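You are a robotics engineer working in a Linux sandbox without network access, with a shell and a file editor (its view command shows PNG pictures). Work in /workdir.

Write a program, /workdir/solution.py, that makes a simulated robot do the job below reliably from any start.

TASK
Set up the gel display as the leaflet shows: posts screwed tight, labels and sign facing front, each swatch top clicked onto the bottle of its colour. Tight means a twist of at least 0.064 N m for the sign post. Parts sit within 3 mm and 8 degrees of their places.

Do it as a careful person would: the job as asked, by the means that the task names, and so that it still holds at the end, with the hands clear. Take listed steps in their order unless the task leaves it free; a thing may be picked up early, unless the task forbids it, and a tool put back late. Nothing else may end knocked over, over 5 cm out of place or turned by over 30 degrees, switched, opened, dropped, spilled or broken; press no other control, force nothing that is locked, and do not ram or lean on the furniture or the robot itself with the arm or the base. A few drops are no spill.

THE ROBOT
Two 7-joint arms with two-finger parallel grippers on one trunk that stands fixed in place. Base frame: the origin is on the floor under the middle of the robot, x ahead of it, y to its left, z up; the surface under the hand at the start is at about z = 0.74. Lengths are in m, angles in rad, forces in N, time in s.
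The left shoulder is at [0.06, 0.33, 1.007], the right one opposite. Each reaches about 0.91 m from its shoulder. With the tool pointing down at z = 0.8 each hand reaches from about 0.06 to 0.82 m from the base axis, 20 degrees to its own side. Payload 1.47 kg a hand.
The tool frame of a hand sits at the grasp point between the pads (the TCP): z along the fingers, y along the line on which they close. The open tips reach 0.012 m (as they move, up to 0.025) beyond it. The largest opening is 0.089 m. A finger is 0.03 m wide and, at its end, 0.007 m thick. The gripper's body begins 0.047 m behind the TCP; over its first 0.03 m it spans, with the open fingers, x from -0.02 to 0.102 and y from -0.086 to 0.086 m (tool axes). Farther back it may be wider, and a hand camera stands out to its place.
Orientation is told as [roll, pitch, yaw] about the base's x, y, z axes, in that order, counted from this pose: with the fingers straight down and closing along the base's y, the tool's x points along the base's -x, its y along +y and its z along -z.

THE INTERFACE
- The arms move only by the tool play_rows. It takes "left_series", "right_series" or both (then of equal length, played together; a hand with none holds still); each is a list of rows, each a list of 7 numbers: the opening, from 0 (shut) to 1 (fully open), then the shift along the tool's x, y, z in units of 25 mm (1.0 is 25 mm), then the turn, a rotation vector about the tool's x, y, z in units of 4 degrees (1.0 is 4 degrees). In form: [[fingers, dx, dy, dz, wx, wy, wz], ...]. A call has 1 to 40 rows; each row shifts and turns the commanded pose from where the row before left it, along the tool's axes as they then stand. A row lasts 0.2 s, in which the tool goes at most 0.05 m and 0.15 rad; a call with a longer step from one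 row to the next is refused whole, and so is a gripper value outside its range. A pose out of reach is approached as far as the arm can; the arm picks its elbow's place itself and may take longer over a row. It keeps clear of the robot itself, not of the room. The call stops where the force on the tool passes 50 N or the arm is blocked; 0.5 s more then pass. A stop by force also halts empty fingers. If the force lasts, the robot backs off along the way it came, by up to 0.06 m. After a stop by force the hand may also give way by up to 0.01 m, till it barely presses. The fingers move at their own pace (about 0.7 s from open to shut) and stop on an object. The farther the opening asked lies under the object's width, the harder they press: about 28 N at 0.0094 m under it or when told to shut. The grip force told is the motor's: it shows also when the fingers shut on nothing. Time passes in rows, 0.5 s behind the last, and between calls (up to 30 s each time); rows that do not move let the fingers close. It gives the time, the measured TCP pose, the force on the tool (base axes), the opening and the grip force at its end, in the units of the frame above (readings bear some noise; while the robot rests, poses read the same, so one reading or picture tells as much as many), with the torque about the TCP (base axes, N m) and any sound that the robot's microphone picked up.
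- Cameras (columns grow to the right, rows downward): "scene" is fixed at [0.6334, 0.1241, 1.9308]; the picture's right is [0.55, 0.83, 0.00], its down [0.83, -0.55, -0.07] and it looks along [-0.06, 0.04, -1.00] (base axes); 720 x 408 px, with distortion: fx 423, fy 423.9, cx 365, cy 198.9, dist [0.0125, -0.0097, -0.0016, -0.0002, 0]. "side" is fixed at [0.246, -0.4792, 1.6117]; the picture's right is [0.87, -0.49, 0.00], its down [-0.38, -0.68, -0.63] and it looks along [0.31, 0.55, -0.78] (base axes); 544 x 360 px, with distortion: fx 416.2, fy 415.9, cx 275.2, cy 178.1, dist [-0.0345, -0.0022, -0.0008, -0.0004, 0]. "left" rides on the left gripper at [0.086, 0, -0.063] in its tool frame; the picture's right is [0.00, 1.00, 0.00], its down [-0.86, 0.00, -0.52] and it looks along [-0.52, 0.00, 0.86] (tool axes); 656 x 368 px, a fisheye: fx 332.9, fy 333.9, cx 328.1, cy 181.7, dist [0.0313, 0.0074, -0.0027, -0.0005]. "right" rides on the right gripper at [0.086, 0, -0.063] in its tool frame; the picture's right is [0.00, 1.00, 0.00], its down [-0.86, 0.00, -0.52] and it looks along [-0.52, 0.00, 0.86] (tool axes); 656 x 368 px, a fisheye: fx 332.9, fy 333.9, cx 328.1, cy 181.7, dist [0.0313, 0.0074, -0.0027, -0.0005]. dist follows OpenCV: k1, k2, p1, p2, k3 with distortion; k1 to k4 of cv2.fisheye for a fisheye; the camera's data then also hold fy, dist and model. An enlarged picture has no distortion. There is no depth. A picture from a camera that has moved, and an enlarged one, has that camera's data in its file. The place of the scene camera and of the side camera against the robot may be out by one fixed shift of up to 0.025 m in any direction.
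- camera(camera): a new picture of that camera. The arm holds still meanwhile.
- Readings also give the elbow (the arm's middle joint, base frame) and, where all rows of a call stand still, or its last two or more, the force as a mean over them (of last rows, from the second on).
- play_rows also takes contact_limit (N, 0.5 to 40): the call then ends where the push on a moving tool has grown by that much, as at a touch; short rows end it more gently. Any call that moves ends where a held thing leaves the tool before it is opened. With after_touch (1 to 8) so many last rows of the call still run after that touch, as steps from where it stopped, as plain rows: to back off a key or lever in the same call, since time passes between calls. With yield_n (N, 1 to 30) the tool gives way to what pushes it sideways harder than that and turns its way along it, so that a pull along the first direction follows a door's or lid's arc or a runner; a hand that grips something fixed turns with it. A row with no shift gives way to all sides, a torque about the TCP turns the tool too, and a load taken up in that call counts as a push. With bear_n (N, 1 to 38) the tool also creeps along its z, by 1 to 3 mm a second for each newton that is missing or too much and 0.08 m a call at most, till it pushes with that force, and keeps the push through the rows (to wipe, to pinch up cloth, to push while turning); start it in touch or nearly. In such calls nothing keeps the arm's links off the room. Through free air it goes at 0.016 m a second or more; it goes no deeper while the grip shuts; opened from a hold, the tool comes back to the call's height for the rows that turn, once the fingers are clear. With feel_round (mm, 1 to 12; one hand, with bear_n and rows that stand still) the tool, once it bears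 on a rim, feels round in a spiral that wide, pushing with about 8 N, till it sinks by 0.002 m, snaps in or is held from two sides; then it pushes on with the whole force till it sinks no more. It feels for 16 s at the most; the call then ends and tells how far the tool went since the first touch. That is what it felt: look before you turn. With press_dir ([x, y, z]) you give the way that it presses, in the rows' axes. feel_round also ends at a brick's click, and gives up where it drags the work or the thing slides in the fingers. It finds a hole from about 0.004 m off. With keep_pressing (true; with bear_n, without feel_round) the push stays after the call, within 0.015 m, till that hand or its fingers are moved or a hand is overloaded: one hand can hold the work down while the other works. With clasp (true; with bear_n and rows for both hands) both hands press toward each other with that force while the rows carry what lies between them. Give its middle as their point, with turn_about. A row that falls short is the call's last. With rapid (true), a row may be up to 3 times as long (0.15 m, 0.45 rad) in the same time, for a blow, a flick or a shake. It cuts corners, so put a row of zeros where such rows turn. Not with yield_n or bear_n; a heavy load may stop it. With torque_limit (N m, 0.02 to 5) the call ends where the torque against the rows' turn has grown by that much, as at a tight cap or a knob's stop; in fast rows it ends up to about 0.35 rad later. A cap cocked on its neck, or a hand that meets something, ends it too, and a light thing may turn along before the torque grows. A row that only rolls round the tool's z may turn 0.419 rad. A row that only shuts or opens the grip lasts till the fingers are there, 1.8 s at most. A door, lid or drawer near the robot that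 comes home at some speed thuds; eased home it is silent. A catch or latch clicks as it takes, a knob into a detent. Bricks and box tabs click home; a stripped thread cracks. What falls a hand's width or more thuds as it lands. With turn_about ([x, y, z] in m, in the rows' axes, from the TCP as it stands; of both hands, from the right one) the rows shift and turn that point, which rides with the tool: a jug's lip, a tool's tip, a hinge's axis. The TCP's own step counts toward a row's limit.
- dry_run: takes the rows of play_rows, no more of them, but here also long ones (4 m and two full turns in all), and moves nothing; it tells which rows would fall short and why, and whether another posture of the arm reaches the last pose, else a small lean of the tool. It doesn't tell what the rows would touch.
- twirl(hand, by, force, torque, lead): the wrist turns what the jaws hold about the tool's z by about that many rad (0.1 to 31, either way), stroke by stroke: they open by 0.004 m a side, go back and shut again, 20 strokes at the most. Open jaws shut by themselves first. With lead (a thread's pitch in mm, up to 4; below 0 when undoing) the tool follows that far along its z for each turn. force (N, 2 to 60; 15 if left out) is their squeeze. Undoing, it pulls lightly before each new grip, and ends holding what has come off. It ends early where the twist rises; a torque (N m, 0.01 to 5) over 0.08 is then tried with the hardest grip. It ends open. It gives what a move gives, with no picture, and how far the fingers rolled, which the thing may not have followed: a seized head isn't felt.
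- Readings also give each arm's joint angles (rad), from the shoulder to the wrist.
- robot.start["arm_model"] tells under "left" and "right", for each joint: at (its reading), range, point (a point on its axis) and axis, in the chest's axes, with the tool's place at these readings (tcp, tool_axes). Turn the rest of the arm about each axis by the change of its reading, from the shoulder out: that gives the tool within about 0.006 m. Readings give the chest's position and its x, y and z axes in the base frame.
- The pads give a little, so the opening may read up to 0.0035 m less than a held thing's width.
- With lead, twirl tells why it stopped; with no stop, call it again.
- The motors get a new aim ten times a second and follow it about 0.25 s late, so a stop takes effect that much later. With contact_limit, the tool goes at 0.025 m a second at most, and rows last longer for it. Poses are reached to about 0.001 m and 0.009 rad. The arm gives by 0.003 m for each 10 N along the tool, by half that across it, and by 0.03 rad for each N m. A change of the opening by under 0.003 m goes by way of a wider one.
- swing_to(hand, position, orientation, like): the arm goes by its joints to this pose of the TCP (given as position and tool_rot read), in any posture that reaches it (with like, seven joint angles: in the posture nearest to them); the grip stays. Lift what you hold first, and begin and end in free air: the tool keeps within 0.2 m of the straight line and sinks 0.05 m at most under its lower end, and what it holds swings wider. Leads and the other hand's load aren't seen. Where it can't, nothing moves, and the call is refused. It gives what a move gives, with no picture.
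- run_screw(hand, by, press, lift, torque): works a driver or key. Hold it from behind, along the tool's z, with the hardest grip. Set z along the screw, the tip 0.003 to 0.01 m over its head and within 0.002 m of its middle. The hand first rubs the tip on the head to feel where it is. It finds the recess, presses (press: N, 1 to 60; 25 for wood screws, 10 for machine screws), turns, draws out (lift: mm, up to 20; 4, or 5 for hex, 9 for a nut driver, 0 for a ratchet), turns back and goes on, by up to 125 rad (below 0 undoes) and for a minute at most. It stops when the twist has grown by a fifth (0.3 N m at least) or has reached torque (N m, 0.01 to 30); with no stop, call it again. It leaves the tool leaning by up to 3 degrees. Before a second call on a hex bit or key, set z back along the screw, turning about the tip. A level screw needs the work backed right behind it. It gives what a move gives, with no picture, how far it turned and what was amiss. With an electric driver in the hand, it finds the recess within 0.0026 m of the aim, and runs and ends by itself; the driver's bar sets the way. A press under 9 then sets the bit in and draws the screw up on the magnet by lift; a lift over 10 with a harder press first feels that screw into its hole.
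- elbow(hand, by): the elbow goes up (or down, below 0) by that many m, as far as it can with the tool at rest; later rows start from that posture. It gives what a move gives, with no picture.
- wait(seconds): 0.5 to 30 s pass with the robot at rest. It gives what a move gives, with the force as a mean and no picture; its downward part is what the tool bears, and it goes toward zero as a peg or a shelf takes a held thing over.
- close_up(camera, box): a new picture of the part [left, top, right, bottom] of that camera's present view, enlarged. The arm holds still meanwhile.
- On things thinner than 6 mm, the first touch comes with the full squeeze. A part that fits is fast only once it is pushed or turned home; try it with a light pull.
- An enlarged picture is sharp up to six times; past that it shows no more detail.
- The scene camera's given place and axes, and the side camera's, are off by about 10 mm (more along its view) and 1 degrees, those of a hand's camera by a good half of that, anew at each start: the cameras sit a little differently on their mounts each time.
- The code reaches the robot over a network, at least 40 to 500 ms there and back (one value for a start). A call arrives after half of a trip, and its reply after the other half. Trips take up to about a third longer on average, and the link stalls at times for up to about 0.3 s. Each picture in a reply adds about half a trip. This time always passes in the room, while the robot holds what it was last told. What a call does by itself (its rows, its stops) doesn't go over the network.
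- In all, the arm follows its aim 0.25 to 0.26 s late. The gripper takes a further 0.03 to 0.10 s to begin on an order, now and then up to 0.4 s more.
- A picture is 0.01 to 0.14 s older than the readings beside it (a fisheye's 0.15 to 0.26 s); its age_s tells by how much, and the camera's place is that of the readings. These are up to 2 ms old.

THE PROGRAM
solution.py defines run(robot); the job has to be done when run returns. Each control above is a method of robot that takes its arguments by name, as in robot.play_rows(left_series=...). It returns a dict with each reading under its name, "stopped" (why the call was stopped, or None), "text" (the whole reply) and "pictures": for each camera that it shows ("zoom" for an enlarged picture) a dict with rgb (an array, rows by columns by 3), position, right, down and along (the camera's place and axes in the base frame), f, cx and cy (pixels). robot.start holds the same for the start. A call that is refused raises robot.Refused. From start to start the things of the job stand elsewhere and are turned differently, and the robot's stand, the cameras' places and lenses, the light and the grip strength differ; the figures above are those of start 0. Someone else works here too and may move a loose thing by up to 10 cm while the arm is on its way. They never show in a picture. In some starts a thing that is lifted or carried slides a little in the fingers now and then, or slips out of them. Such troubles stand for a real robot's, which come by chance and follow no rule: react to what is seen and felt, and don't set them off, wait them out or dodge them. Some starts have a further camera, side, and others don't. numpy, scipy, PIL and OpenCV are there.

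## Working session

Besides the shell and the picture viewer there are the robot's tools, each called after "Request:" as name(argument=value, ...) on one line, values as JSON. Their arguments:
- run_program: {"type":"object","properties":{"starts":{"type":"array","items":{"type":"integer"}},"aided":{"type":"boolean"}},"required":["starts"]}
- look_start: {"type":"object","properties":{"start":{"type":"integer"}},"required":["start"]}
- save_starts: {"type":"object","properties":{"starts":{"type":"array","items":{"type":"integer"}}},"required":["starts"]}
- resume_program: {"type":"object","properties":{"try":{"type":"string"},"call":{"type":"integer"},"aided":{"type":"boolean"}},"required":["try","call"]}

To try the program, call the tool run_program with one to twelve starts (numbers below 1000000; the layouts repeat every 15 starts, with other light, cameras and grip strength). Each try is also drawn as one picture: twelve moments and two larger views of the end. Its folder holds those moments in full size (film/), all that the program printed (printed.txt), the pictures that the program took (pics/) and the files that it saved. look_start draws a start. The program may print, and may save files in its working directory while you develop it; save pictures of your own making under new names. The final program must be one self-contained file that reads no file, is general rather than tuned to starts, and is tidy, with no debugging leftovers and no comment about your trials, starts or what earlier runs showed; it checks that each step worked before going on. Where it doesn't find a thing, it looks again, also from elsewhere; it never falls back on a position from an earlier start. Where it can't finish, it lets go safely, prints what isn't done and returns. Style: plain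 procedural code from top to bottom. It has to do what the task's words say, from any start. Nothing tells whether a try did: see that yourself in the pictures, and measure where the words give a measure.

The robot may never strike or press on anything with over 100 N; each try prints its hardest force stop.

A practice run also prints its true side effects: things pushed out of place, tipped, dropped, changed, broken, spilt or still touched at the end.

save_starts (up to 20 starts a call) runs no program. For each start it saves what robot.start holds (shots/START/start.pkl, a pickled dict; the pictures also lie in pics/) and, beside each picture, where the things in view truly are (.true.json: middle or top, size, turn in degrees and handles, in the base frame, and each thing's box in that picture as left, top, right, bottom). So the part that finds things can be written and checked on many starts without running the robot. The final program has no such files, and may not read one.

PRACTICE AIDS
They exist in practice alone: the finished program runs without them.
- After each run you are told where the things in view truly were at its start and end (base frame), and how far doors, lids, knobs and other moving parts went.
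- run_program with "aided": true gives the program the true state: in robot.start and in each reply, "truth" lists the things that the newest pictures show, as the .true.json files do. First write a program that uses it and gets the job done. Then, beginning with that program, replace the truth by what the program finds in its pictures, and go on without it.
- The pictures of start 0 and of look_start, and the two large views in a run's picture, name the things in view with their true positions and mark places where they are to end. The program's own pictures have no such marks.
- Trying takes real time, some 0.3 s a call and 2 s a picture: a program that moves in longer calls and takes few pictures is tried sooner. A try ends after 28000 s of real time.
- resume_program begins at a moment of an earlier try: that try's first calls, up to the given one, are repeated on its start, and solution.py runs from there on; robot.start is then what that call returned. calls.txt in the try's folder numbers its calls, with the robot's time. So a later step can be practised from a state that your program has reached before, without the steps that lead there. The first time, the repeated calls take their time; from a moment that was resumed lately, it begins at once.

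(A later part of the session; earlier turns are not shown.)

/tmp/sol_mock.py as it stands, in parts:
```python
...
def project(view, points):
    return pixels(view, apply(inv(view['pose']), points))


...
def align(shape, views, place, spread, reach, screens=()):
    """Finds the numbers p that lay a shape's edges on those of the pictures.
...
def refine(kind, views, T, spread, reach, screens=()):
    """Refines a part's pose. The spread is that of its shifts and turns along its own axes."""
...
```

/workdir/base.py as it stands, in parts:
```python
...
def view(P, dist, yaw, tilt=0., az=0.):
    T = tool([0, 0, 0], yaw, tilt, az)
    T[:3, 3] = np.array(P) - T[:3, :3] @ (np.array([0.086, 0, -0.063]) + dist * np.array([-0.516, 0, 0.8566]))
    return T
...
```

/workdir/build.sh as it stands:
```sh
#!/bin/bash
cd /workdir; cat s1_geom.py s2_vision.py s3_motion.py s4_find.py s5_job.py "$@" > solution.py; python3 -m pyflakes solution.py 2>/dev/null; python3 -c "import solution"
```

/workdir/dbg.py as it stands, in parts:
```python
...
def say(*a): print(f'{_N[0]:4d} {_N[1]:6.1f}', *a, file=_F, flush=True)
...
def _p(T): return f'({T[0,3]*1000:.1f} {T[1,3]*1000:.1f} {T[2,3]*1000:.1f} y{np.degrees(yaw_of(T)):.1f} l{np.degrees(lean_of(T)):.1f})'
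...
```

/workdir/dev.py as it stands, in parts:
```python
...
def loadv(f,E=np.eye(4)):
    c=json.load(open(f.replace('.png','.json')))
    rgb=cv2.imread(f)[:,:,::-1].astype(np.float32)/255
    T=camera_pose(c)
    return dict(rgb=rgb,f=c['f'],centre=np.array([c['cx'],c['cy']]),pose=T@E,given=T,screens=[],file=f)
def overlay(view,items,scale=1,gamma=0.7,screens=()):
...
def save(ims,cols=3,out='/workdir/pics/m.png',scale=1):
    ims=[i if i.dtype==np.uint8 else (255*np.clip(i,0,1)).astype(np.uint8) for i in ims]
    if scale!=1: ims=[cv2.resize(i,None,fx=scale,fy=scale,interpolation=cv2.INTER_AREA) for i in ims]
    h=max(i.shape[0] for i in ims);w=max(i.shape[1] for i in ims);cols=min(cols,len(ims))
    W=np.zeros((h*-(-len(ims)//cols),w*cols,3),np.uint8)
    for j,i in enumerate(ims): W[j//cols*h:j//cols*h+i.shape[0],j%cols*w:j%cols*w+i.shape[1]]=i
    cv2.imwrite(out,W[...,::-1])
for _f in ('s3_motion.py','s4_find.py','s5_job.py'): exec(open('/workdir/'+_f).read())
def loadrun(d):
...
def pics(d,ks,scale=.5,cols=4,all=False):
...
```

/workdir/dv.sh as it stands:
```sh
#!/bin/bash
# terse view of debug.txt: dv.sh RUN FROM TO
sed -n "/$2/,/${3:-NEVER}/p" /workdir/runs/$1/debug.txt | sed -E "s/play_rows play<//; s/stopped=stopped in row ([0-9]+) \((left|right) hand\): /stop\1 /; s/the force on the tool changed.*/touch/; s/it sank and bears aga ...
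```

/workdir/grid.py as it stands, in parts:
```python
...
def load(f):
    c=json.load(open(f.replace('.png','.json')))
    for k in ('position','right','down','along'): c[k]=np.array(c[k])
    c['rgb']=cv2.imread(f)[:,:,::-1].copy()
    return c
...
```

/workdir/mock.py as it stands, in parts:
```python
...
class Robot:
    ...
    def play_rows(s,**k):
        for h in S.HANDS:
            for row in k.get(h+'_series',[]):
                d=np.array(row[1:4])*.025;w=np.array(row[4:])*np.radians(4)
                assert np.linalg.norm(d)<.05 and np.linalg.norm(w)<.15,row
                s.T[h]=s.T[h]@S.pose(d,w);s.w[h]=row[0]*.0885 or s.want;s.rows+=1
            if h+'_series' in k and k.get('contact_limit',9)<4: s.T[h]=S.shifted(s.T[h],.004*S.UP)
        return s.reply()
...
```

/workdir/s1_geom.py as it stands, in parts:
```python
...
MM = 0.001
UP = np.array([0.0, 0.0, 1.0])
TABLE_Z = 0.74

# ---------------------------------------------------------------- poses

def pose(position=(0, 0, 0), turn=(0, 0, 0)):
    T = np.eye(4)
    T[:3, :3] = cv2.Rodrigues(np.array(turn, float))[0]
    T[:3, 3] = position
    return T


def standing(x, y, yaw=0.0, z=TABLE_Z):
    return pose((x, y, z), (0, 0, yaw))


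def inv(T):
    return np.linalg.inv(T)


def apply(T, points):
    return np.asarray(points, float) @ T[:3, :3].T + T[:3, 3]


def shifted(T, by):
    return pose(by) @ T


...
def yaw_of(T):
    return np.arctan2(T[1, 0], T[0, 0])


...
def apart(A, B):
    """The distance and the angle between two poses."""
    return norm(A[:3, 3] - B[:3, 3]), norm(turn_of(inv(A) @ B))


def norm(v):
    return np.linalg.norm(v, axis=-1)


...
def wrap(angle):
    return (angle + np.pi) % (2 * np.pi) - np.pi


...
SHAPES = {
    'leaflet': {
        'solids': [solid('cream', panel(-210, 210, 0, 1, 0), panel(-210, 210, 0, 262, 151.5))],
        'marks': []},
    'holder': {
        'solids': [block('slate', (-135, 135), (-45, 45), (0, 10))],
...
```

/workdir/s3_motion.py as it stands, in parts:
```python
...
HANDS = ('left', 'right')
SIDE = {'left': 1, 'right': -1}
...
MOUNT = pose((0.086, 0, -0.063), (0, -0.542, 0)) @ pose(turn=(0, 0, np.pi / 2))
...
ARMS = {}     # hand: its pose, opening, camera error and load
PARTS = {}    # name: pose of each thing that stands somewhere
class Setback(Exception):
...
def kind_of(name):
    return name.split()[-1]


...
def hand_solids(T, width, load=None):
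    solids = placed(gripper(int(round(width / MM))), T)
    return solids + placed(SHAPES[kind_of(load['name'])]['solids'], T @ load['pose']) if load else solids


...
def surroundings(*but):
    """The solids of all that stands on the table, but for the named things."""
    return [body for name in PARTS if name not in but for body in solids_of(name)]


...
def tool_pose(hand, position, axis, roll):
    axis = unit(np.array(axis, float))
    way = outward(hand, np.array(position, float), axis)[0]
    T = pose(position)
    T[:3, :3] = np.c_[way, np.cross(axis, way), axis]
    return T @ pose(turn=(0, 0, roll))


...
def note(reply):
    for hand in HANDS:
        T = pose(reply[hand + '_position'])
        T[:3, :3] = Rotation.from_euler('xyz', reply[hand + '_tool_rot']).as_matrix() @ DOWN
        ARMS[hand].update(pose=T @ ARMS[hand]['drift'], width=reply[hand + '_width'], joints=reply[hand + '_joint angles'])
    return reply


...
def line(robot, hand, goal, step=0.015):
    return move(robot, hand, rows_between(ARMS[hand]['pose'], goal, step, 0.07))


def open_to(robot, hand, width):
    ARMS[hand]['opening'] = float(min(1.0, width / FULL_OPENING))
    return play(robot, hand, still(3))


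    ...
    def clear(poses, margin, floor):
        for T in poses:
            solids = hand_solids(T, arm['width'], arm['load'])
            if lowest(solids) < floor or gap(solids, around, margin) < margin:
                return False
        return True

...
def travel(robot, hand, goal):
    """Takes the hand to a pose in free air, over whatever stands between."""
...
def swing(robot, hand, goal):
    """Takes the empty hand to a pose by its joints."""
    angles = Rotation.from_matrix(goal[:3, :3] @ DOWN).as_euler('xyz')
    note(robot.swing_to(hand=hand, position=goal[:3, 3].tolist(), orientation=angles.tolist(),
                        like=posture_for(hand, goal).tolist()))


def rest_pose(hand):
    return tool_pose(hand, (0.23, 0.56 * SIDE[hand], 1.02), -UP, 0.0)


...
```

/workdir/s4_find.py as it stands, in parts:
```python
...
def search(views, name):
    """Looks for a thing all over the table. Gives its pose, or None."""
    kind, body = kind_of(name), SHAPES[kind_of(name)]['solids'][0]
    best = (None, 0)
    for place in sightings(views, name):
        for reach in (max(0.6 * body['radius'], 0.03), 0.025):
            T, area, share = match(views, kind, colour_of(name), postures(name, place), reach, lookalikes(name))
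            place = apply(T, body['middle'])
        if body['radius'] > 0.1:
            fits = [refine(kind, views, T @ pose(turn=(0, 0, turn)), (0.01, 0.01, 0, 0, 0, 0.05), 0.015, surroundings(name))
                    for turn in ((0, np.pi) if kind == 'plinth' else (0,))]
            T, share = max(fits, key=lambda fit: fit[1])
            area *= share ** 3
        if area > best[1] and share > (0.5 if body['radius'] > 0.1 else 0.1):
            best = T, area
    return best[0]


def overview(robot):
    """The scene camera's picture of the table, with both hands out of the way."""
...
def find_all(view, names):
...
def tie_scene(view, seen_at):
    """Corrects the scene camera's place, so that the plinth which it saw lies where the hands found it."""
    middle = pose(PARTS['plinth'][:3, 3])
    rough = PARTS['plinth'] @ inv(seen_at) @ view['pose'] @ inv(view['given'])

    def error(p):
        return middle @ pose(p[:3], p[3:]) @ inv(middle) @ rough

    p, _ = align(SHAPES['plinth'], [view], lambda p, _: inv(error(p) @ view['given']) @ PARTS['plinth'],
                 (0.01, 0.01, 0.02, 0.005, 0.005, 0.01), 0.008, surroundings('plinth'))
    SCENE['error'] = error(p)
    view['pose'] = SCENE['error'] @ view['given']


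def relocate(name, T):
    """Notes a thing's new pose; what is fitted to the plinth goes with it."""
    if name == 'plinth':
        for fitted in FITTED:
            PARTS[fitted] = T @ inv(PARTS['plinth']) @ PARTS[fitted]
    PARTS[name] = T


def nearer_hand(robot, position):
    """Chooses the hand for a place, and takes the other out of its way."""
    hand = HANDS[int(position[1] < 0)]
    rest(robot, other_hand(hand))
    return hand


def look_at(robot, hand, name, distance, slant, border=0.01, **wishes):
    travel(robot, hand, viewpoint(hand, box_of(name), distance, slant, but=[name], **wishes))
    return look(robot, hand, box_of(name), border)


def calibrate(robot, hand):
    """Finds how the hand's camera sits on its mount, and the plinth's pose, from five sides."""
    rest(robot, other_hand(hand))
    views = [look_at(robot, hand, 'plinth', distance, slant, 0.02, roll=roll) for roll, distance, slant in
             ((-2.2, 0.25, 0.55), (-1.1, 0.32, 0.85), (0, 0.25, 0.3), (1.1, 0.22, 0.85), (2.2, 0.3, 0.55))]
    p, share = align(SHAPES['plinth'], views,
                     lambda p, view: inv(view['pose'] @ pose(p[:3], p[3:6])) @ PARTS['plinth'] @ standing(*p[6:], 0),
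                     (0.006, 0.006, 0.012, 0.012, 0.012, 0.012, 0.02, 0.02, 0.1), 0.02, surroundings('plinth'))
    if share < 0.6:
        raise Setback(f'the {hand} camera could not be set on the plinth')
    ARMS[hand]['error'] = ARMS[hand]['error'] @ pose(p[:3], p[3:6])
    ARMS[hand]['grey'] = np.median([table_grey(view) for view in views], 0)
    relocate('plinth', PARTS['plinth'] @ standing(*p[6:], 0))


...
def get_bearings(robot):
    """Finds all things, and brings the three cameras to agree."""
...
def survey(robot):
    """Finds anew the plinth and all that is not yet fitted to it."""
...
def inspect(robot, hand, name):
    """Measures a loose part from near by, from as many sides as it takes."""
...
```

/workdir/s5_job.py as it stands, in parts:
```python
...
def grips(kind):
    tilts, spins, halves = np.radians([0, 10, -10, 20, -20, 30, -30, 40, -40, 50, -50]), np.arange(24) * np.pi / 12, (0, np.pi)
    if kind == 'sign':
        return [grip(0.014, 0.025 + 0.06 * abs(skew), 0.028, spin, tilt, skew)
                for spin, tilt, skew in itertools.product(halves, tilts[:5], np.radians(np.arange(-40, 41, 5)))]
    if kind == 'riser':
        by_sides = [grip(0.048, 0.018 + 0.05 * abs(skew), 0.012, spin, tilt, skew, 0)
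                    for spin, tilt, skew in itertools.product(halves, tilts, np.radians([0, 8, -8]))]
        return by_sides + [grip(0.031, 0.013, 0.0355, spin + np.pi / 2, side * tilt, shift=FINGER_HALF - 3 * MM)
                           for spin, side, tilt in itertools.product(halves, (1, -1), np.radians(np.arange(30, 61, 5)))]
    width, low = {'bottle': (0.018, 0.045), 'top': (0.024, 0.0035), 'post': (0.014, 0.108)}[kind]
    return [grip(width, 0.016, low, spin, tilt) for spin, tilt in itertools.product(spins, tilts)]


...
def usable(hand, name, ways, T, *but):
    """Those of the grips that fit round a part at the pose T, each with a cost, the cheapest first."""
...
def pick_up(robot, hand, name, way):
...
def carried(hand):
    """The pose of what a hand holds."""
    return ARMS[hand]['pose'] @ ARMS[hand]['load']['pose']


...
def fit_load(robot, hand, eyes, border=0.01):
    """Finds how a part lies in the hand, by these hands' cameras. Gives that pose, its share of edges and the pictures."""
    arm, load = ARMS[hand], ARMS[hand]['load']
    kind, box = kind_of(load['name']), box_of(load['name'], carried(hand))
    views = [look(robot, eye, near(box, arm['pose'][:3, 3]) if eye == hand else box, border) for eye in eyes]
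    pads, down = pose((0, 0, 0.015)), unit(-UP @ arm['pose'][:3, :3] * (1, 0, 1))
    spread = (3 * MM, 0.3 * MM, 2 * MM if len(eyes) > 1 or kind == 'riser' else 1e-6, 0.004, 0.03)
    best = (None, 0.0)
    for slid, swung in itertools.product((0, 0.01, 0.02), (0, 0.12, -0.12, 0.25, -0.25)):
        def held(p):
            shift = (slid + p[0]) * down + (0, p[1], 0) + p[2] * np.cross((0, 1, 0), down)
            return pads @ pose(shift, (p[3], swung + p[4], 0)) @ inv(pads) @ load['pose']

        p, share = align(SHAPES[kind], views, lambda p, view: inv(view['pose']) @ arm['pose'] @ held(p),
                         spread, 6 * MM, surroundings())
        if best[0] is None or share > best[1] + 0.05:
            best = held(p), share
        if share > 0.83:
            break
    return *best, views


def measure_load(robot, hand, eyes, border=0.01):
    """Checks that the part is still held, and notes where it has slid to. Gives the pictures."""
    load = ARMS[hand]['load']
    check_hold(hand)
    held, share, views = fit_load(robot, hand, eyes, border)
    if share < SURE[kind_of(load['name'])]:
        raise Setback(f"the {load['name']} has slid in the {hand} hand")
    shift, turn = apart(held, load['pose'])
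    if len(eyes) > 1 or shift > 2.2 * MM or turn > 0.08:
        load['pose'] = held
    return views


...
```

```bash
cd /workdir; export OMP_NUM_THREADS=1; grep -B5 -A8 "held thing left" runs/022_start6/debug.txt | cut -c1-160; python3 - <<'E'
from dev import *
pics('runs/022_start6',[127,132,142,143],scale=.5,cols=4)
E
```

```text
 313  975.5  inspected yellow top (431.1 -290.1 740.0 y-2.3 l0.0) true (431 -289 740 y-1 l0)
 313  975.5  close_on right yellow top cost 0 roll -0.11
 316  982.0   refine close_on top pic85 share 0.97 d [ 0.1 -0.4  0. ] 0.0
 317  985.2   play_rows play<close_on<pick_up {'contact_limit': 5} z 0.7709 F [-0.4, -0.1, -0.1] w 0.0399
 318  986.8   width 0.0237 err [1.2 0.1 1.8] lag [-0.4  0.   1. ] [ 1.   0.3 -1.9]
 321  992.2   play_rows play<move<travel {} z 0.8677 F [0.5, -1.0, 2.1] w 0.0 stopped=stopped in row 7 (right hand): the held thing left the tool; the commanded
 321  992.2 SETBACK the right hand was stopped: stopped in row 7 (right hand): the held thing left the tool; the commanded pose is now the measured one move<tra
 328 1001.3   refine survey plinth pic89 share 1.00 d [-1.4 -0.6  0. ] 0.1
 328 1001.3 found missing [] (495.6 -17.5 740.0 y24.3 l0.0)
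 328 1001.3 INSTALL yellow top
 329 1006.9   elbow travel<look_at<inspect {'by': 0.3} z 1.0192 F [-0.2, -0.1, 0.0] w 0.0 [-0.6 -0.7 -0.2  2.5 -0.2  1.4  0.2]
 332 1017.6   refine inspect top pic90 share 0.84 d [0.4 0.5 0. ] 0.0
 334 1024.9   refine inspect top pic91 share 0.76 d [ 0.  -0.5  0. ] 0.0
 334 1024.9   refine inspect top pic91 share 0.85 d [-0. -0.  0.] 0.0
 334 1024.9  inspected yellow top (452.6 -296.1 740.0 y-9.1 l0.0) true (453 -295 740 y-9 l0)
```

View /workdir/pics/m.png

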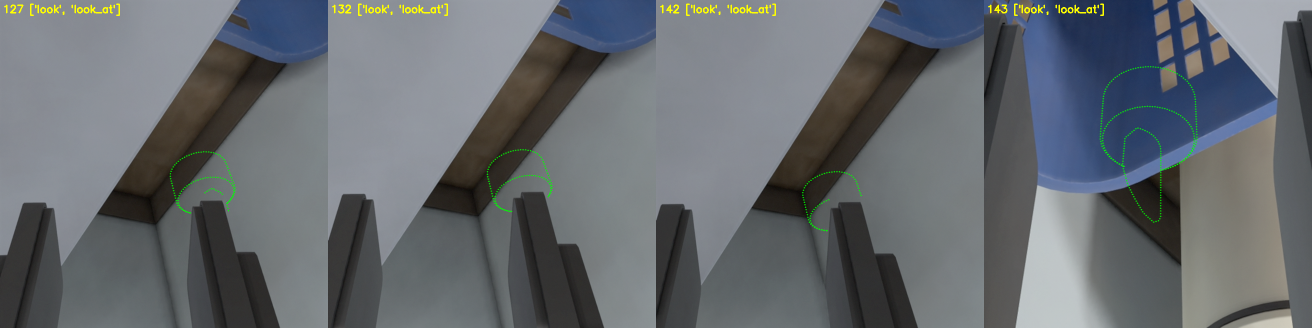

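```bash
cd /workdir; python3 - <<'E'
import re,glob,numpy as np
rows=[]
for f in sorted(glob.glob('runs/02[12]_*/debug.txt')):
    L=open(f).read().split('\n')
    for i,l in enumerate(L):
        m=re.search(r'close_on (left|right) (\w+) (top|bottle) cost (\d+)',l)
        if not m: continue
        seg=L[i+1:i+8]; w=[x for x in seg if ' width ' in x]
        if not w: continue
        e=[float(x) for x in re.search(r'err \[(.*?)\]',w[0]).group(1).split()]
        j=seg.index(w[0]); nxt=seg[j+1] if 'elbow' not in seg[j+1] else seg[j+2]
        d=re.search(r'load pic.* d \[(.*?)\] ([\d.]+)',nxt)
        rows.append((f[5:-10],m.group(2),m.group(3),int(m.group(4)),e[2],'DROP' if 'left the tool' in nxt else d and float(d.group(1).split()[2])))
for k in ('top','bottle'):
    R=[r for r in rows if r[2]==k]; z=np.array([r[4] for r in R]); print(k,len(R),np.percentile(z,[0,10,50,90,100]))
    print([r for r in R if r[4]>1.3 or r[5]=='DROP' or (r[5] and abs(r[5])>1.6)])
E
```

```text
top 92 [-1.3 -0.3  0.4  1.5  2.1]
[('021_start1', 'green', 'top', 0, 1.6, -0.5), ('021_start1', 'blue', 'top', 0, 0.5, 7.8), ('021_start11', 'purple', 'top', 0, 2.1, -0.1), ('021_start2', 'red', 'top', 0, 1.8, 0.2), ('021_start2', 'yellow', 'top', 0, 1.7, 0.0), ('021_start2', 'blue', 'top', 0, 1.5, -0.3), ('021_start4', 'yellow', 'top', 0, 2.0, 0.1), ('021_start4', 'pink', 'top', 0, 0.5, -2.8), ('022_start10', 'orange', 'top', 0, 1.1, 2.7), ('022_start10', 'yellow', 'top', 0, 1.8, 'DROP'), ('022_start13', 'blue', 'top', 0, 1.4, 0.4), ('022_start14', 'red', 'top', 0, 1.5, 0.3), ('022_start6', 'yellow', 'top', 0, 1.8, 'DROP'), ('022_start6', 'yellow', 'top', 0, 1.7, 0.5), ('022_start6', 'teal', 'top', 0, 1.6, -0.1)]
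bottle 91 [-2.1 -0.7  0.   0.9  2.1]
[('021_start11', 'pink', 'bottle', 0, 1.6, -0.4), ('021_start2', 'pink', 'bottle', 0, 2.1, -0.5), ('021_start4', 'green', 'bottle', 0, 1.4, -0.3), ('021_start4', 'teal', 'bottle', 0, 0.1, 3.1), ('021_start4', 'purple', 'bottle', 0, 0.5, 2.1), ('021_start4', 'pink', 'bottle', 0, 0.5, 3.9), ('022_start10', 'teal', 'bottle', 0, 1.4, 3.2), ('022_start12', 'blue', 'bottle', 0, -0.6, 10.8), ('022_start12', 'pink', 'bottle', 0, 0.9, 9.9), ('022_start13', 'green', 'bottle', 0, 1.6, 4.3), ('022_start13', 'teal', 'bottle', 0, 1.9, -0.6)]
```

```bash
cd /workdir; ./dv.sh 022_start12 'INSTALL blue bottle' 'INSTALL purple' | cut -c1-150; ./dv.sh 022_start12 'INSTALL green bottle' 'INSTALL red top' | cut -c1-150;  ./dv.sh 022_start6 'INSTALL teal bottle' 'INSTALL blue' | cut -c1-150; for f in runs/022_*/debug.txt; do echo $f $(grep -E "load pic" $f | python3 -c "
import sys,re
for l in sys.stdin:
    m=re.search(r'^ *(\d+) .* d \[(.*?)\] ([\d.]+)',l); d=[float(x) for x in m.group(2).split()]
    if max(map(abs,d))>2.5 or float(m.group(3))>3: print(m.group(1),d,m.group(3),end='; ')
"); done
```

```text
 367 1081.9 INSTALL blue bottle
 370 1092.9 refine inspect bottle pic97 share 0.99 d [-0.6 -0.1 0. ] 4.5
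 370 1092.9 refine inspect bottle pic97 share 0.99 d [-0. -0. 0.] 0.0
 370 1092.9 inspected blue bottle (611.4 273.9 740.0 y-94.5 l0.0) true (613 274 740 y-94 l0)
 370 1092.9 close_on left blue bottle cost 0 roll 2.33
 373 1097.9 refine close_on bottle pic98 share 0.98 d [0.7 0.6 0. ] 0.0
 374 1100.7 close_on<pick_up cl5 z 0.809 F [-0.2, -0.4, 0.3] w 0.0335
 375 1102.1 width 0.0179 err [ 0.5 -0.7 -0.6] lag [-0.9 -0.1 1.5] [-0. -0.8 2.3]
 380 1117.2 load pic99 share 0.99 d [ 2. 0.4 10.8] 2.1 off 2.5 10.6 2.0 true-fit [ 0.4 0.3 -0.4]
 380 1117.2 refine seat plinth pic99 share 0.97 d [-0. 0.5 0. ] 0.0
 382 1120.8 lower<seat cl3.0 z 0.8341 F [0.6, 0.2, -0.7] w 0.0179 stop8 touch
 383 1122.6 press<seat {'bear_n': 10} z 0.8339 F [-1.7, 1.6, 8.6] w 0.0179
 384 1124.4 press<seat {'bear_n': 1} z 0.8341 F [0.1, 0.3, 0.1] w 0.0179
 385 1124.4 load pic100 share 0.98 d [-0.1 0.1 -0.1] 0.2 off 0.6 0.0 0.1 true-fit [ 0.3 -0. 0. ]
 388 1127.8 refine confirm bottle pic101 share 0.97 d [0.1 0.1 0. ] 1.0
 388 1127.8 done blue bottle (435.3 -36.5 754.0 y-3.3 l0.0) true (436 -36 754 y-3 l0)
 388 1127.8 INSTALL purple bottle
 234 762.4 INSTALL green bottle
 237 772.5 refine inspect bottle pic67 share 0.97 d [-0.5 0.1 0. ] 2.5
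 237 772.5 refine inspect bottle pic67 share 0.97 d [-0. -0. 0.] 0.0
 237 772.5 inspected green bottle (607.5 467.1 740.0 y-57.5 l0.0) true (608 467 740 y-57 l0)
 237 772.5 close_on left green bottle cost 0 roll -0.32
 240 781.4 refine close_on bottle pic68 share 1.00 d [0.8 0.5 0. ] 0.0
 241 784.1 close_on<pick_up cl5 z 0.8103 F [0.1, 0.7, 0.9] w 0.0334
 242 785.5 width 0.0179 err [ 0.2 -0.3 0.3] lag [ 0.1 0.2 -0.3] [-0.1 0.1 -0.3]
 245 790.2 elbow travel<seat {'by': 0.3} z 0.8352 F [0.1, 0.8, -0.6] w 0.0179 [ 0.1 0.5 -0.4 1.8 0.2 0.9 0.2]
 248 802.0 load pic69 share 0.97 d [ 0.9 -0.4 0.6] 1.0 off 2.5 19.9 1.0 true-fit [-0.9 0.5 -0.1]
 248 802.0 refine seat riser pic69 share 0.99 d [-0.4 1. 0. ] 0.1
 250 806.5 lower<seat cl3.0 z 0.8667 F [0.1, -0.4, 0.3] w 0.0179 stop13 touch
 251 808.3 press<seat {'bear_n': 10} z 0.8665 F [-1.6, 0.8, 9.0] w 0.0179
 252 810.1 press<seat {'bear_n': 1} z 0.8667 F [-0.2, 1.0, -0.1] w 0.0179
 253 810.1 load pic70 share 0.97 d [ 1.4 -0.6 0.5] 1.5 off 1.6 0.1 1.4 true-fit [-0.5 0.6 0.1]
 256 813.6 refine confirm bottle pic71 share 0.97 d [-0.1 0.4 0. ] 4.9
 256 813.6 done green bottle (562.7 19.2 796.0 y0.7 l0.0) true (563 19 796 y2 l0)
 256 813.6 INSTALL red top
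 372 1114.0 INSTALL teal bottle
 376 1133.6 refine inspect bottle pic100 share 0.98 d [0.1 0.9 0. ] 3.4
 376 1133.6 refine inspect bottle pic100 share 0.98 d [0. 0. 0.] 0.0
 376 1133.6 inspected teal bottle (625.1 212.9 740.0 y-71.6 l0.0) true (625 214 740 y-72 l0)
 376 1133.6 close_on left teal bottle cost 0 roll 1.83
 379 1139.0 refine close_on bottle pic101 share 0.98 d [0.2 0.1 0. ] 0.0
 380 1141.8 close_on<pick_up cl5 z 0.8099 F [-1.1, 0.1, -1.1] w 0.0335
 381 1143.4 width 0.0177 err [-0.8 -0.6 -0.1] lag [ 3.3 0.9 -1.6] [ 4.4 1.3 -1.3]
 386 1160.5 load pic102 share 0.83 d [ 1.1 -0.3 0.2] 1.2 off 1.9 19.9 1.2 true-fit [-0.1 -0.2 -0.1]
 386 1160.5 refine seat plinth pic102 share 0.99 d [-0. 0.2 0. ] 0.1
 388 1165.2 lower<seat cl3.0 z 0.8242 F [-0.9, 0.6, -0.1] w 0.0177 stop13 touch
 389 1167.0 press<seat {'bear_n': 10} z 0.8241 F [-1.9, 2.6, 9.2] w 0.0177
 390 1168.8 press<seat {'bear_n': 1} z 0.8242 F [-1.0, -3.4, 0.1] w 0.0177
 391 1168.8 load pic103 share 0.86 d [ 0.5 -0.3 0.1] 0.6 off 0.7 0.5 0.7 true-fit [-0. -0.3 0.5]
 394 1172.5 refine confirm bottle pic104 share 0.95 d [ 0. -0.1 0. ] 5.1
 394 1172.5 done teal bottle (429.6 -97.5 754.0 y19.1 l0.0) true (430 -97 754 y19 l0)
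 394 1172.5 INSTALL blue bottle
runs/022_start10/debug.txt 48 [0.1, 2.4, 7.5] 0.6; 171 [-2.2, 0.4, 4.7] 0.6; 321 [0.0, 0.3, 2.7] 0.2; 416 [1.1, 0.1, 3.2] 1.2; 593 [0.2, 0.2, -2.9] 0.3;
runs/022_start12/debug.txt 141 [-1.0, 1.1, 2.7] 1.7; 380 [2.0, 0.4, 10.8] 2.1; 422 [0.9, 0.4, 9.9] 0.9; 534 [-2.6, -1.2, 0.5] 1.7;
runs/022_start13/debug.txt 228 [0.5, 0.2, 4.3] 0.5;
runs/022_start14/debug.txt 65 [-0.5, -0.1, 14.0] 0.3;
runs/022_start3/debug.txt
runs/022_start5/debug.txt 157 [-1.1, -0.2, 3.8] 0.6;
runs/022_start6/debug.txt 138 [-0.2, -0.6, 2.6] 0.6; 301 [-3.5, 0.8, 2.6] 1.0;
runs/022_start9/debug.txt
```

```bash
cd /workdir; export OMP_NUM_THREADS=1; cat > t26.py <<'E'
from dev import *
out=[]
for d in sorted(glob.glob('runs/022_start*')+glob.glob('runs/021_start*')):
    L=pickle.load(open(d+'/log.pkl','rb'))
    cur=None
    for k,l in enumerate(L):
        c=l['chain']
        if l['camera'] not in HANDS: continue
        a=l['arms'][l['camera']]
        if 'fit_load' in c and 'seat' in c and a['load'] and kind_of(a['load']['name']) in('bottle','top'):
            n=a['load']['name']; tn=n.split()[0]+(' gel bottle' if kind_of(n)=='bottle' else ' swatch top')
            if tn not in l['truth']: continue
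            C=l['fits'][0][1] if l['fits'][0][0]==kind_of(n) else l['fits'][-1][1]
            e=np.degrees(wrap(np.radians(l['truth'][tn]['yaw'])-yaw_of(C)))
            if cur is None or cur[1]!=n: cur=[d,n,tn,[]]; out.append(cur)
            cur[3].append(round(e,1))
        if 'confirm' in c and cur and len(cur)==4:
            cur.append(round(np.degrees(wrap(np.radians(l['truth'][cur[2]]['yaw']-l['truth']['display plinth']['yaw'])))))
for kind in ('bottle','top'):
    R=[o for o in out if kind_of(o[1])==kind and len(o)==5]
    h=np.array([o[3][0] for o in R]); s=np.array([o[3][-1] for o in R]); f=np.array([o[4] for o in R])
    print(kind,len(R),'hover',h.mean().round(1),h.std().round(1),'seated',s.std().round(1),'final',f.mean().round(1),f.std().round(1),'corr',np.corrcoef(h,f)[0,1].round(2))
    print([(o[0][5:],o[1].split()[0],o[3],o[4]) for o in R if abs(o[4])>3])
E
python3 t26.py | sed 's/np.float64//g'
```

```text
bottle 88 hover 0.2 1.4 seated 1.5 final 0.4 1.4 corr 0.89
[('021_start4', 'pink', [(3.4), (3.8)], 4), ('022_start12', 'green', [(6.3), (5.8)], 6), ('022_start12', 'pink', [(4.1), (4.7)], 4), ('022_start6', 'teal', [(-5.3), (-5.8)], -5)]
top 33 hover 0.3 1.3 seated 1.3 final 0.4 1.4 corr 0.91
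[]
```

```bash
cd /workdir; export OMP_NUM_THREADS=1; python3 - <<'E'
s=open('s5_job.py').read()
s=s.replace("""    spread = (3 * MM, 0.3 * MM, 2 * MM if len(eyes) > 1 or kind == 'riser' else 1e-6, 0.004, 0.03)
""","""    spread = (3 * MM, 0.3 * MM, 2 * MM if len(eyes) > 1 or kind == 'riser' else 1e-6, 0.004, 0.03,
              0.06 if kind in ('bottle', 'top') else 1e-6)
""")
s=s.replace("""@ inv(pads) @ load['pose']

""","""@ inv(pads) @ load['pose'] @ standing(0, 0, p[5], 0)

""")
s=s.replace("""    shift, turn = apart(held, load['pose'])
    if len(eyes) > 1 or shift > 2.2 * MM or turn > 0.08:
        load['pose'] = held
""","""    spun = load['pose'] @ standing(0, 0, yaw_of(inv(load['pose']) @ held), 0)
    shift, turn = apart(held, spun)
    load['pose'] = held if len(eyes) > 1 or shift > 2.2 * MM or turn > 0.08 else spun
""")
open('s5_job.py','w').write(s)
E
cat > t27.py <<'E'
from dev import *
import dev
out={'bottle':[],'top':[]}
for d in sorted(glob.glob('runs/022_start*')+glob.glob('runs/021_start*')):
    L=pickle.load(open(d+'/log.pkl','rb'));fs=sorted(glob.glob(d+'/pics/*zoom.png'),key=lambda f:int(os.path.basename(f).split('_')[0]))
    for k,l in enumerate(L):
        c=l['chain']
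        if l['camera'] not in HANDS: continue
        h=l['camera'];a=l['arms'][h]
        if 'measure_load' in c and 'seat' in c and a['load'] and kind_of(a['load']['name']) in('bottle','top'):
            n=a['load']['name']; tn=n.split()[0]+(' gel bottle' if kind_of(n)=='bottle' else ' swatch top')
            if tn not in l['truth']: continue
            v=loadv(fs[k]);ARMS.update(l['arms']);PARTS.clear();PARTS.update(l['parts']);a['pose']=v['given']@inv(MOUNT)
            v['pose']=v['given']@a['error'];v['screens']=hand_solids(a['pose'],a['width'])[2:]
            dev.look=lambda *x:v
            held,share,_=dev.fit_load(None,h,[h])
            t=np.radians(l['truth'][tn]['yaw'])
            out[kind_of(n)].append((np.degrees(wrap(t-yaw_of(carried(h)))),np.degrees(wrap(t-yaw_of(a['pose']@held))),share))
for k,o in out.items():
    o=np.array(o);print(k,len(o),o.mean(0),o.std(0),abs(o).max(0),o[:,2].min());print(o[(abs(o[:,:2])>2.8).any(1)].round(1).tolist())
E
python3 t27.py
```

```text
bottle 89 [ 0.207 -0.225  0.953] [1.412 1.52  0.042] [6.322 6.63  1.   ] 0.8270676691729323
[[3.0, 0.5, 1.0], [0.0, 2.8, 0.9], [-3.1, -3.1, 0.9], [2.7, 5.0, 0.9], [3.4, 1.6, 0.9], [0.2, -3.1, 1.0], [3.2, -0.8, 1.0], [-3.1, -1.6, 1.0], [6.3, 2.0, 1.0], [4.1, 0.9, 1.0], [0.6, -5.7, 1.0], [2.9, 0.2, 1.0], [-0.0, -2.9, 0.9], [-0.2, -6.6, 0.9], [-5.3, -0.8, 0.9]]
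top 33 [ 0.247 -0.51   0.923] [1.327 1.273 0.028] [3.578 3.293 0.974] 0.8529411764705882
[[3.0, -1.2, 1.0], [-0.3, -3.1, 0.9], [-0.7, -2.8, 0.9], [3.6, 0.8, 0.9], [0.1, -3.3, 0.9]]
```

```bash
cd /workdir; export OMP_NUM_THREADS=1; python3 - <<'E'
s=open('t27.py').read()
s=s.replace("out={","ims=[];out={").replace("for k,o in out","""            if abs(out[kind_of(n)][-1][1])>2.85 and kind_of(n)=='bottle':
                C=a['pose']@held;uv=project(v,apply(C,(0,0,.03))).astype(int);im=overlay(v,[('bottle',C)],gamma=.6)[max(0,uv[1]-90):uv[1]+90,uv[0]-90:uv[0]+90];ims.append(cv2.resize(im,(330,330),interpolation=cv2.INTER_CUBIC))
save(ims,5)
for k,o in out""")
exec(s)
# confirm accuracy
o={'bottle':[],'top':[]}
for d in sorted(glob.glob('runs/022_start*')+glob.glob('runs/021_start*')):
    L=pickle.load(open(d+'/log.pkl','rb'))
    for l in L:
        if 'confirm' in l['chain'] and l['fits'] and l['fits'][0][0] in o:
            k,T=l['fits'][0]; c=[t for n,t in l['truth'].items() if k in n and norm(np.array(t['centre'][:2])-T[:2,3])<.01]
            if c: o[k].append(np.degrees(wrap(np.radians(c[0]['yaw'])-yaw_of(T))))
for k in o: print('confirm',k,len(o[k]),np.mean(o[k]),np.std(o[k]),np.sort(np.abs(o[k]))[-5:])
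E
```

```text
bottle 89 [ 0.207 -0.225  0.953] [1.412 1.52  0.042] [6.322 6.63  1.   ] 0.8270676691729323
[[3.0, 0.5, 1.0], [0.0, 2.8, 0.9], [-3.1, -3.1, 0.9], [2.7, 5.0, 0.9], [3.4, 1.6, 0.9], [0.2, -3.1, 1.0], [3.2, -0.8, 1.0], [-3.1, -1.6, 1.0], [6.3, 2.0, 1.0], [4.1, 0.9, 1.0], [0.6, -5.7, 1.0], [2.9, 0.2, 1.0], [-0.0, -2.9, 0.9], [-0.2, -6.6, 0.9], [-5.3, -0.8, 0.9]]
top 33 [ 0.247 -0.51   0.923] [1.327 1.273 0.028] [3.578 3.293 0.974] 0.8529411764705882
[[3.0, -1.2, 1.0], [-0.3, -3.1, 0.9], [-0.7, -2.8, 0.9], [3.6, 0.8, 0.9], [0.1, -3.3, 0.9]]
confirm bottle 88 0.0005935907029277436 0.5684989971172496 [1.292 1.338 1.385 1.427 1.477]
confirm top 33 -0.28599100286353696 1.3902199762319283 [2.147 2.18  2.362 2.484 3.074]
```

View /workdir/pics/m.png

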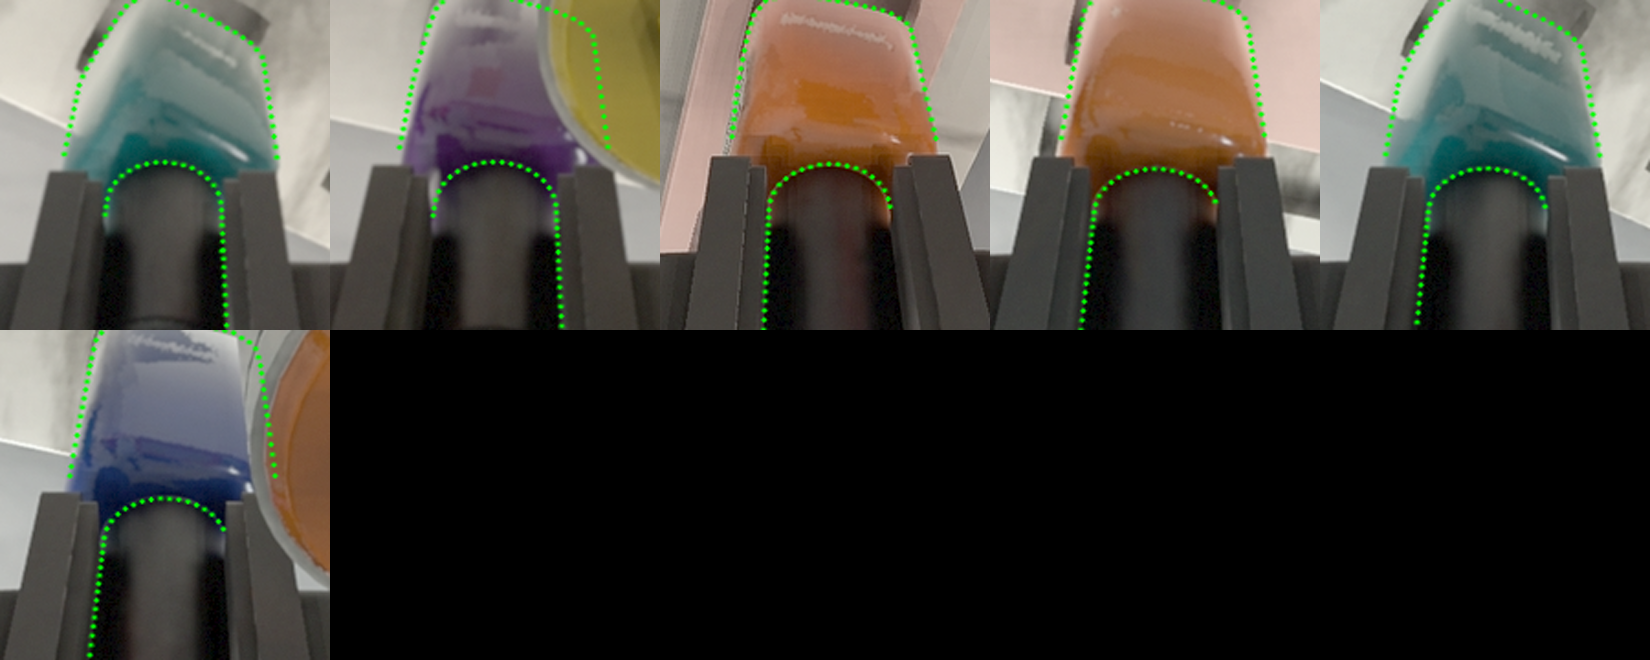

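```bash
cd /workdir; export OMP_NUM_THREADS=1; python3 - <<'E'
s=open('s5_job.py').read()
s=s.replace(""", 0.004, 0.03,
              0.06 if kind in ('bottle', 'top') else 1e-6)
""",""", 0.004, 0.03)
""")
s=s.replace(""" @ load['pose'] @ standing(0, 0, p[5], 0)
""",""" @ load['pose']
""")
s=s.replace("""    spun = load['pose'] @ standing(0, 0, yaw_of(inv(load['pose']) @ held), 0)
    shift, turn = apart(held, spun)
    load['pose'] = held if len(eyes) > 1 or shift > 2.2 * MM or turn > 0.08 else spun
""","""    shift, turn = apart(held, load['pose'])
    if len(eyes) > 1 or shift > 2.2 * MM or turn > 0.08:
        load['pose'] = held
""")
s=s.replace("'top': (0.024, 0.0035)","'top': (0.024, 0.002)")
open('s5_job.py','w').write(s)
s=open('s4_find.py').read()
s=s.replace("""    middle = pose(PARTS['plinth'][:3, 3])
    rough =""","""    middle = pose(PARTS['plinth'][:3, 3])
    seen_at = min((seen_at, seen_at @ HALF_TURN), key=lambda T: apart(T, PARTS['plinth'])[1])
    rough =""")
s=s.replace("""    p, share = align(SHAPES['plinth'], views,
                     lambda p, view: inv(view['pose'] @ pose(p[:3], p[3:6])) @ PARTS['plinth'] @ standing(*p[6:], 0),
                     (0.006, 0.006, 0.012, 0.012, 0.012, 0.012, 0.02, 0.02, 0.1), 0.02, surroundings('plinth'))
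    if share < 0.6:
""","""
    def fit(T):
        return T, *align(SHAPES['plinth'], views,
                         lambda p, view: inv(view['pose'] @ pose(p[:3], p[3:6])) @ T @ standing(*p[6:], 0),
                         (0.006, 0.006, 0.012, 0.012, 0.012, 0.012, 0.02, 0.02, 0.1), 0.02, surroundings('plinth'))

    T, p, share = max(map(fit, (PARTS['plinth'], PARTS['plinth'] @ HALF_TURN)), key=lambda found: found[2])
    if share < 0.8:
""")
s=s.replace("""    relocate('plinth', PARTS['plinth'] @ standing(*p[6:], 0))""","""    relocate('plinth', T @ standing(*p[6:], 0))""")
s=s.replace("""refine(kind, views, T @ pose(turn=(0, 0, turn)), (0.01, 0.01, 0, 0, 0, 0.05), 0.015, surroundings(name))
                    for turn in ((0, np.pi) if kind == 'plinth' else (0,))]""","""refine(kind, views, turned, (0.01, 0.01, 0, 0, 0, 0.05), 0.015, surroundings(name))
                    for turned in ((T, T @ HALF_TURN) if kind == 'plinth' else (T,))]""")
open('s4_find.py','w').write(s)
s=open('s1_geom.py').read()
s=s.replace("TABLE_Z = 0.74\n","TABLE_Z = 0.74\nHALF_TURN = np.diag([-1.0, -1.0, 1.0, 1.0])\n")
open('s1_geom.py','w').write(s)
E
cat > e12.py <<'E'

def _run(robot):
    for hand in HANDS:
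        ARMS[hand] = {'opening': 1.0, 'drift': np.eye(4), 'error': np.eye(4), 'grey': np.ones(3), 'load': None}
    note(robot.start)
    for hand in HANDS:
        swing(robot, hand, rest_pose(hand))
    get_bearings(robot)
    jobs = [('red top', .36, -.33, .15, 0), ('orange top', .36, -.22, .15, 0), ('yellow top', .36, -.11, .04, 1.2), ('green top', .36, 0, .15, 0), ('teal top', .45, -.06, .04, 1.2),
            ('blue top', .44, .05, .04, 1.2), ('pink top', .36, .10, .15, 0), ('teal bottle', .36, .22, .12, 0), ('green bottle', .36, .33, .04, 1.2), ('first post', .45, -.3, .03, .5)]
    dropped = []
    for name, x, y, h, lean in jobs:
        try:
            hand = nearer_hand(robot, PARTS[name][:3, 3])
            inspect(robot, hand, name)
            here = usable(hand, name, grips(kind_of(name)), PARTS[name])
            way = here[0][1]
            pick_up(robot, hand, name, way)
            goal = tool_pose(hand, (x, y, TABLE_Z + h + (0.14 if 'post' in name else .03 if 'top' in name else .07)), -UP, 0.3)
            travel(robot, hand, shifted(goal, (0, -.06, 0)) if not lean else goal)
            if lean:
                tilt = goal @ pose(turn=(0, -lean * .8, 0))
                line(robot, hand, shifted(tilt, (0, 0, .03)))
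                open_to(robot, hand, .06)
            else:
                step = [*(np.array([0, .03, 0]) @ ARMS[hand]['pose'][:3, :3] / .025), 0, 0, 0]
                r = note(robot.play_rows(**{hand + '_series': [[0.0, *step]] + [[.6, *step]] * 4}))
                ARMS[hand]['opening'] = .6
            ARMS[hand]['load'] = None
            line(robot, hand, shifted(ARMS[hand]['pose'], .08 * UP))
            dropped.append(name)
        except (Setback, robot.Refused) as e:
            say('failed', name, e); ARMS[hand]['load'] = None; open_to(robot, hand, .06)
            survey(robot)
    scene = overview(robot)
    for n, t in TRUTH.items():
        if t['tilt'] > 2 or t['centre'][0] < .5: say('TRUE', n, t['centre'], t['yaw'], t['tilt'], t['foot_top_z'])
    find_all(scene, dropped)
    for name in dropped:
        if name not in PARTS: continue
        hand = nearer_hand(robot, PARTS[name][:3, 3])
        say('VIEW', name, _p(PARTS[name]), _N[2] + 1)
        distance, slant = {'bottle': (0.17, 0.7), 'top': (0.16, 0.85), 'post': (0.26, 0.9)}[kind_of(name)]
        for turn in (0, np.pi / 2, np.pi):
            try: look_at(robot, hand, name, distance, slant, 0.025, bearing=(-2.2 + turn) * SIDE[hand])
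            except Setback: pass
E
./build.sh dbg.py e12.py
```

```text
(no output)
```

Request:
run_program(starts=[5], aided=true)

```text
start 5: the program ran to its end; ended at 790 s after 227 calls; force stops 0; side effects: none; picture: runs/023_start5/film.png
truly, at the start (base frame, m): display plinth middle [0.658, 0.062, 0.757], turned -170.0 degrees; display sign middle [0.818, -0.32, 0.777], turned -90.0 degrees; display riser middle [0.857, 0.375, 0.761], turned -84.0 degrees; red gel bottle middle [0.716, 0.377, 0.776], turned -88.0 degrees; orange gel bottle middle [0.555, 0.273, 0.776], turned -106.0 degrees; yellow gel bottle middle [0.713, 0.195, 0.776], turned -80.0 degrees; green gel bottle middle [0.55, 0.45, 0.776], turned -95.0 degrees; teal gel bottle middle [0.563, 0.219, 0.776], turned -101.0 degrees; blue gel bottle middle [0.765, 0.207, 0.776], turned -75.0 degrees; purple gel bottle middle [0.638, 0.412, 0.776], turned -38.0 degrees; pink gel bottle middle [0.773, 0.391, 0.776], turned -83.0 degrees; sign post middle [0.763, -0.274, 0.829], turned -90.0 degrees; sign post middle [0.762, -0.364, 0.829], turned -90.0 degrees; red swatch top middle [0.524, -0.162, 0.758], turned -91.0 degrees; orange swatch top middle [0.64, -0.278, 0.758], turned -129.0 degrees; yellow swatch top middle [0.716, -0.103, 0.758], turned -120.0 degrees
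truly, at the end (base frame, m): display plinth middle [0.658, 0.062, 0.757], turned -170.0 degrees; display sign middle [0.818, -0.32, 0.777], turned -90.0 degrees; display riser middle [0.857, 0.375, 0.761], turned -84.0 degrees; red gel bottle middle [0.716, 0.377, 0.776], turned -88.0 degrees; orange gel bottle middle [0.555, 0.273, 0.776], turned -106.0 degrees; yellow gel bottle middle [0.713, 0.195, 0.776], turned -80.0 degrees; green gel bottle middle [0.306, 0.29, 0.755], turned -9.0 degrees; teal gel bottle middle [0.428, 0.16, 0.755], turned -130.0 degrees; blue gel bottle middle [0.765, 0.207, 0.776], turned -75.0 degrees; purple gel bottle middle [0.638, 0.412, 0.776], turned -38.0 degrees; pink gel bottle middle [0.773, 0.391, 0.776], turned -83.0 degrees; sign post middle [0.763, -0.274, 0.829], turned -90.0 degrees; sign post middle [0.497, -0.309, 0.747], turned -103.0 degrees; red swatch top middle [0.348, -0.321, 0.748], turned -143.0 degrees; orange swatch top middle [0.357, -0.229, 0.758], turned -148.0 degrees; yellow swatch top middle [0.422, -0.051, 0.749], turned -157.0 degrees
```

```bash
cd /workdir; export OMP_NUM_THREADS=1; grep -E "TRUE|VIEW|failed|found|Error" runs/023_start5/debug.txt | cut -c1-150; python3 - <<'E'
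from dev import *
import re
d='runs/023_start5'
fs=sorted(glob.glob(d+'/pics/*zoom.png'),key=lambda f:int(os.path.basename(f).split('_')[0]))
ks=[int(l.split()[-1]) for l in open(d+'/debug.txt') if 'VIEW' in l]
ims=[cv2.imread(fs[k-1+j])[...,::-1] for j in range(3) for k in ks if k-1+j<len(fs)]
save([(255*(i/255.)**.8).astype(np.uint8) for i in ims],len(ks),scale=.28)
E
```

```text
   6    8.1 found missing [] (638.2 75.6 740.0 y-169.6 l0.0)
   8   22.1 found missing [] (658.4 61.8 740.0 y-169.4 l0.0)
   8   22.1 found missing [] (658.4 61.7 740.0 y-169.4 l0.0)
  32  125.8 found missing [] (656.7 62.6 740.0 y-169.6 l0.0)
 194  654.5 TRUE green gel bottle [0.306, 0.29, 0.755] -9.0 90 [0.74, 0.77]
 194  654.5 TRUE teal gel bottle [0.428, 0.16, 0.755] -130.0 90 [0.74, 0.77]
 194  654.5 TRUE sign post1 [0.497, -0.309, 0.747] -103.0 90 [0.738, 0.756]
 194  654.5 TRUE red swatch top [0.348, -0.321, 0.748] -143.0 117 [0.727, 0.769]
 194  654.5 TRUE orange swatch top [0.357, -0.229, 0.758] -148.0 0 [0.74, 0.776]
 194  654.5 TRUE yellow swatch top [0.422, -0.051, 0.749] -157.0 109 [0.73, 0.769]
 194  654.5 found missing ['red top', 'yellow top', 'green top', 'blue top', 'green bottle', 'first post'] (656.7 62.6 740.0 y-169.6 l0.0)
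 194  654.5 VIEW orange top (355.0 -228.0 740.0 y0.0 l0.0) 47
 204  699.2 VIEW teal top (402.0 175.0 740.0 y0.0 l0.0) 50
 212  732.4 VIEW pink top (485.0 -29.0 740.0 y0.0 l0.0) 53
 220  767.6 VIEW teal bottle (434.0 154.0 740.0 y-120.0 l0.0) 56
```

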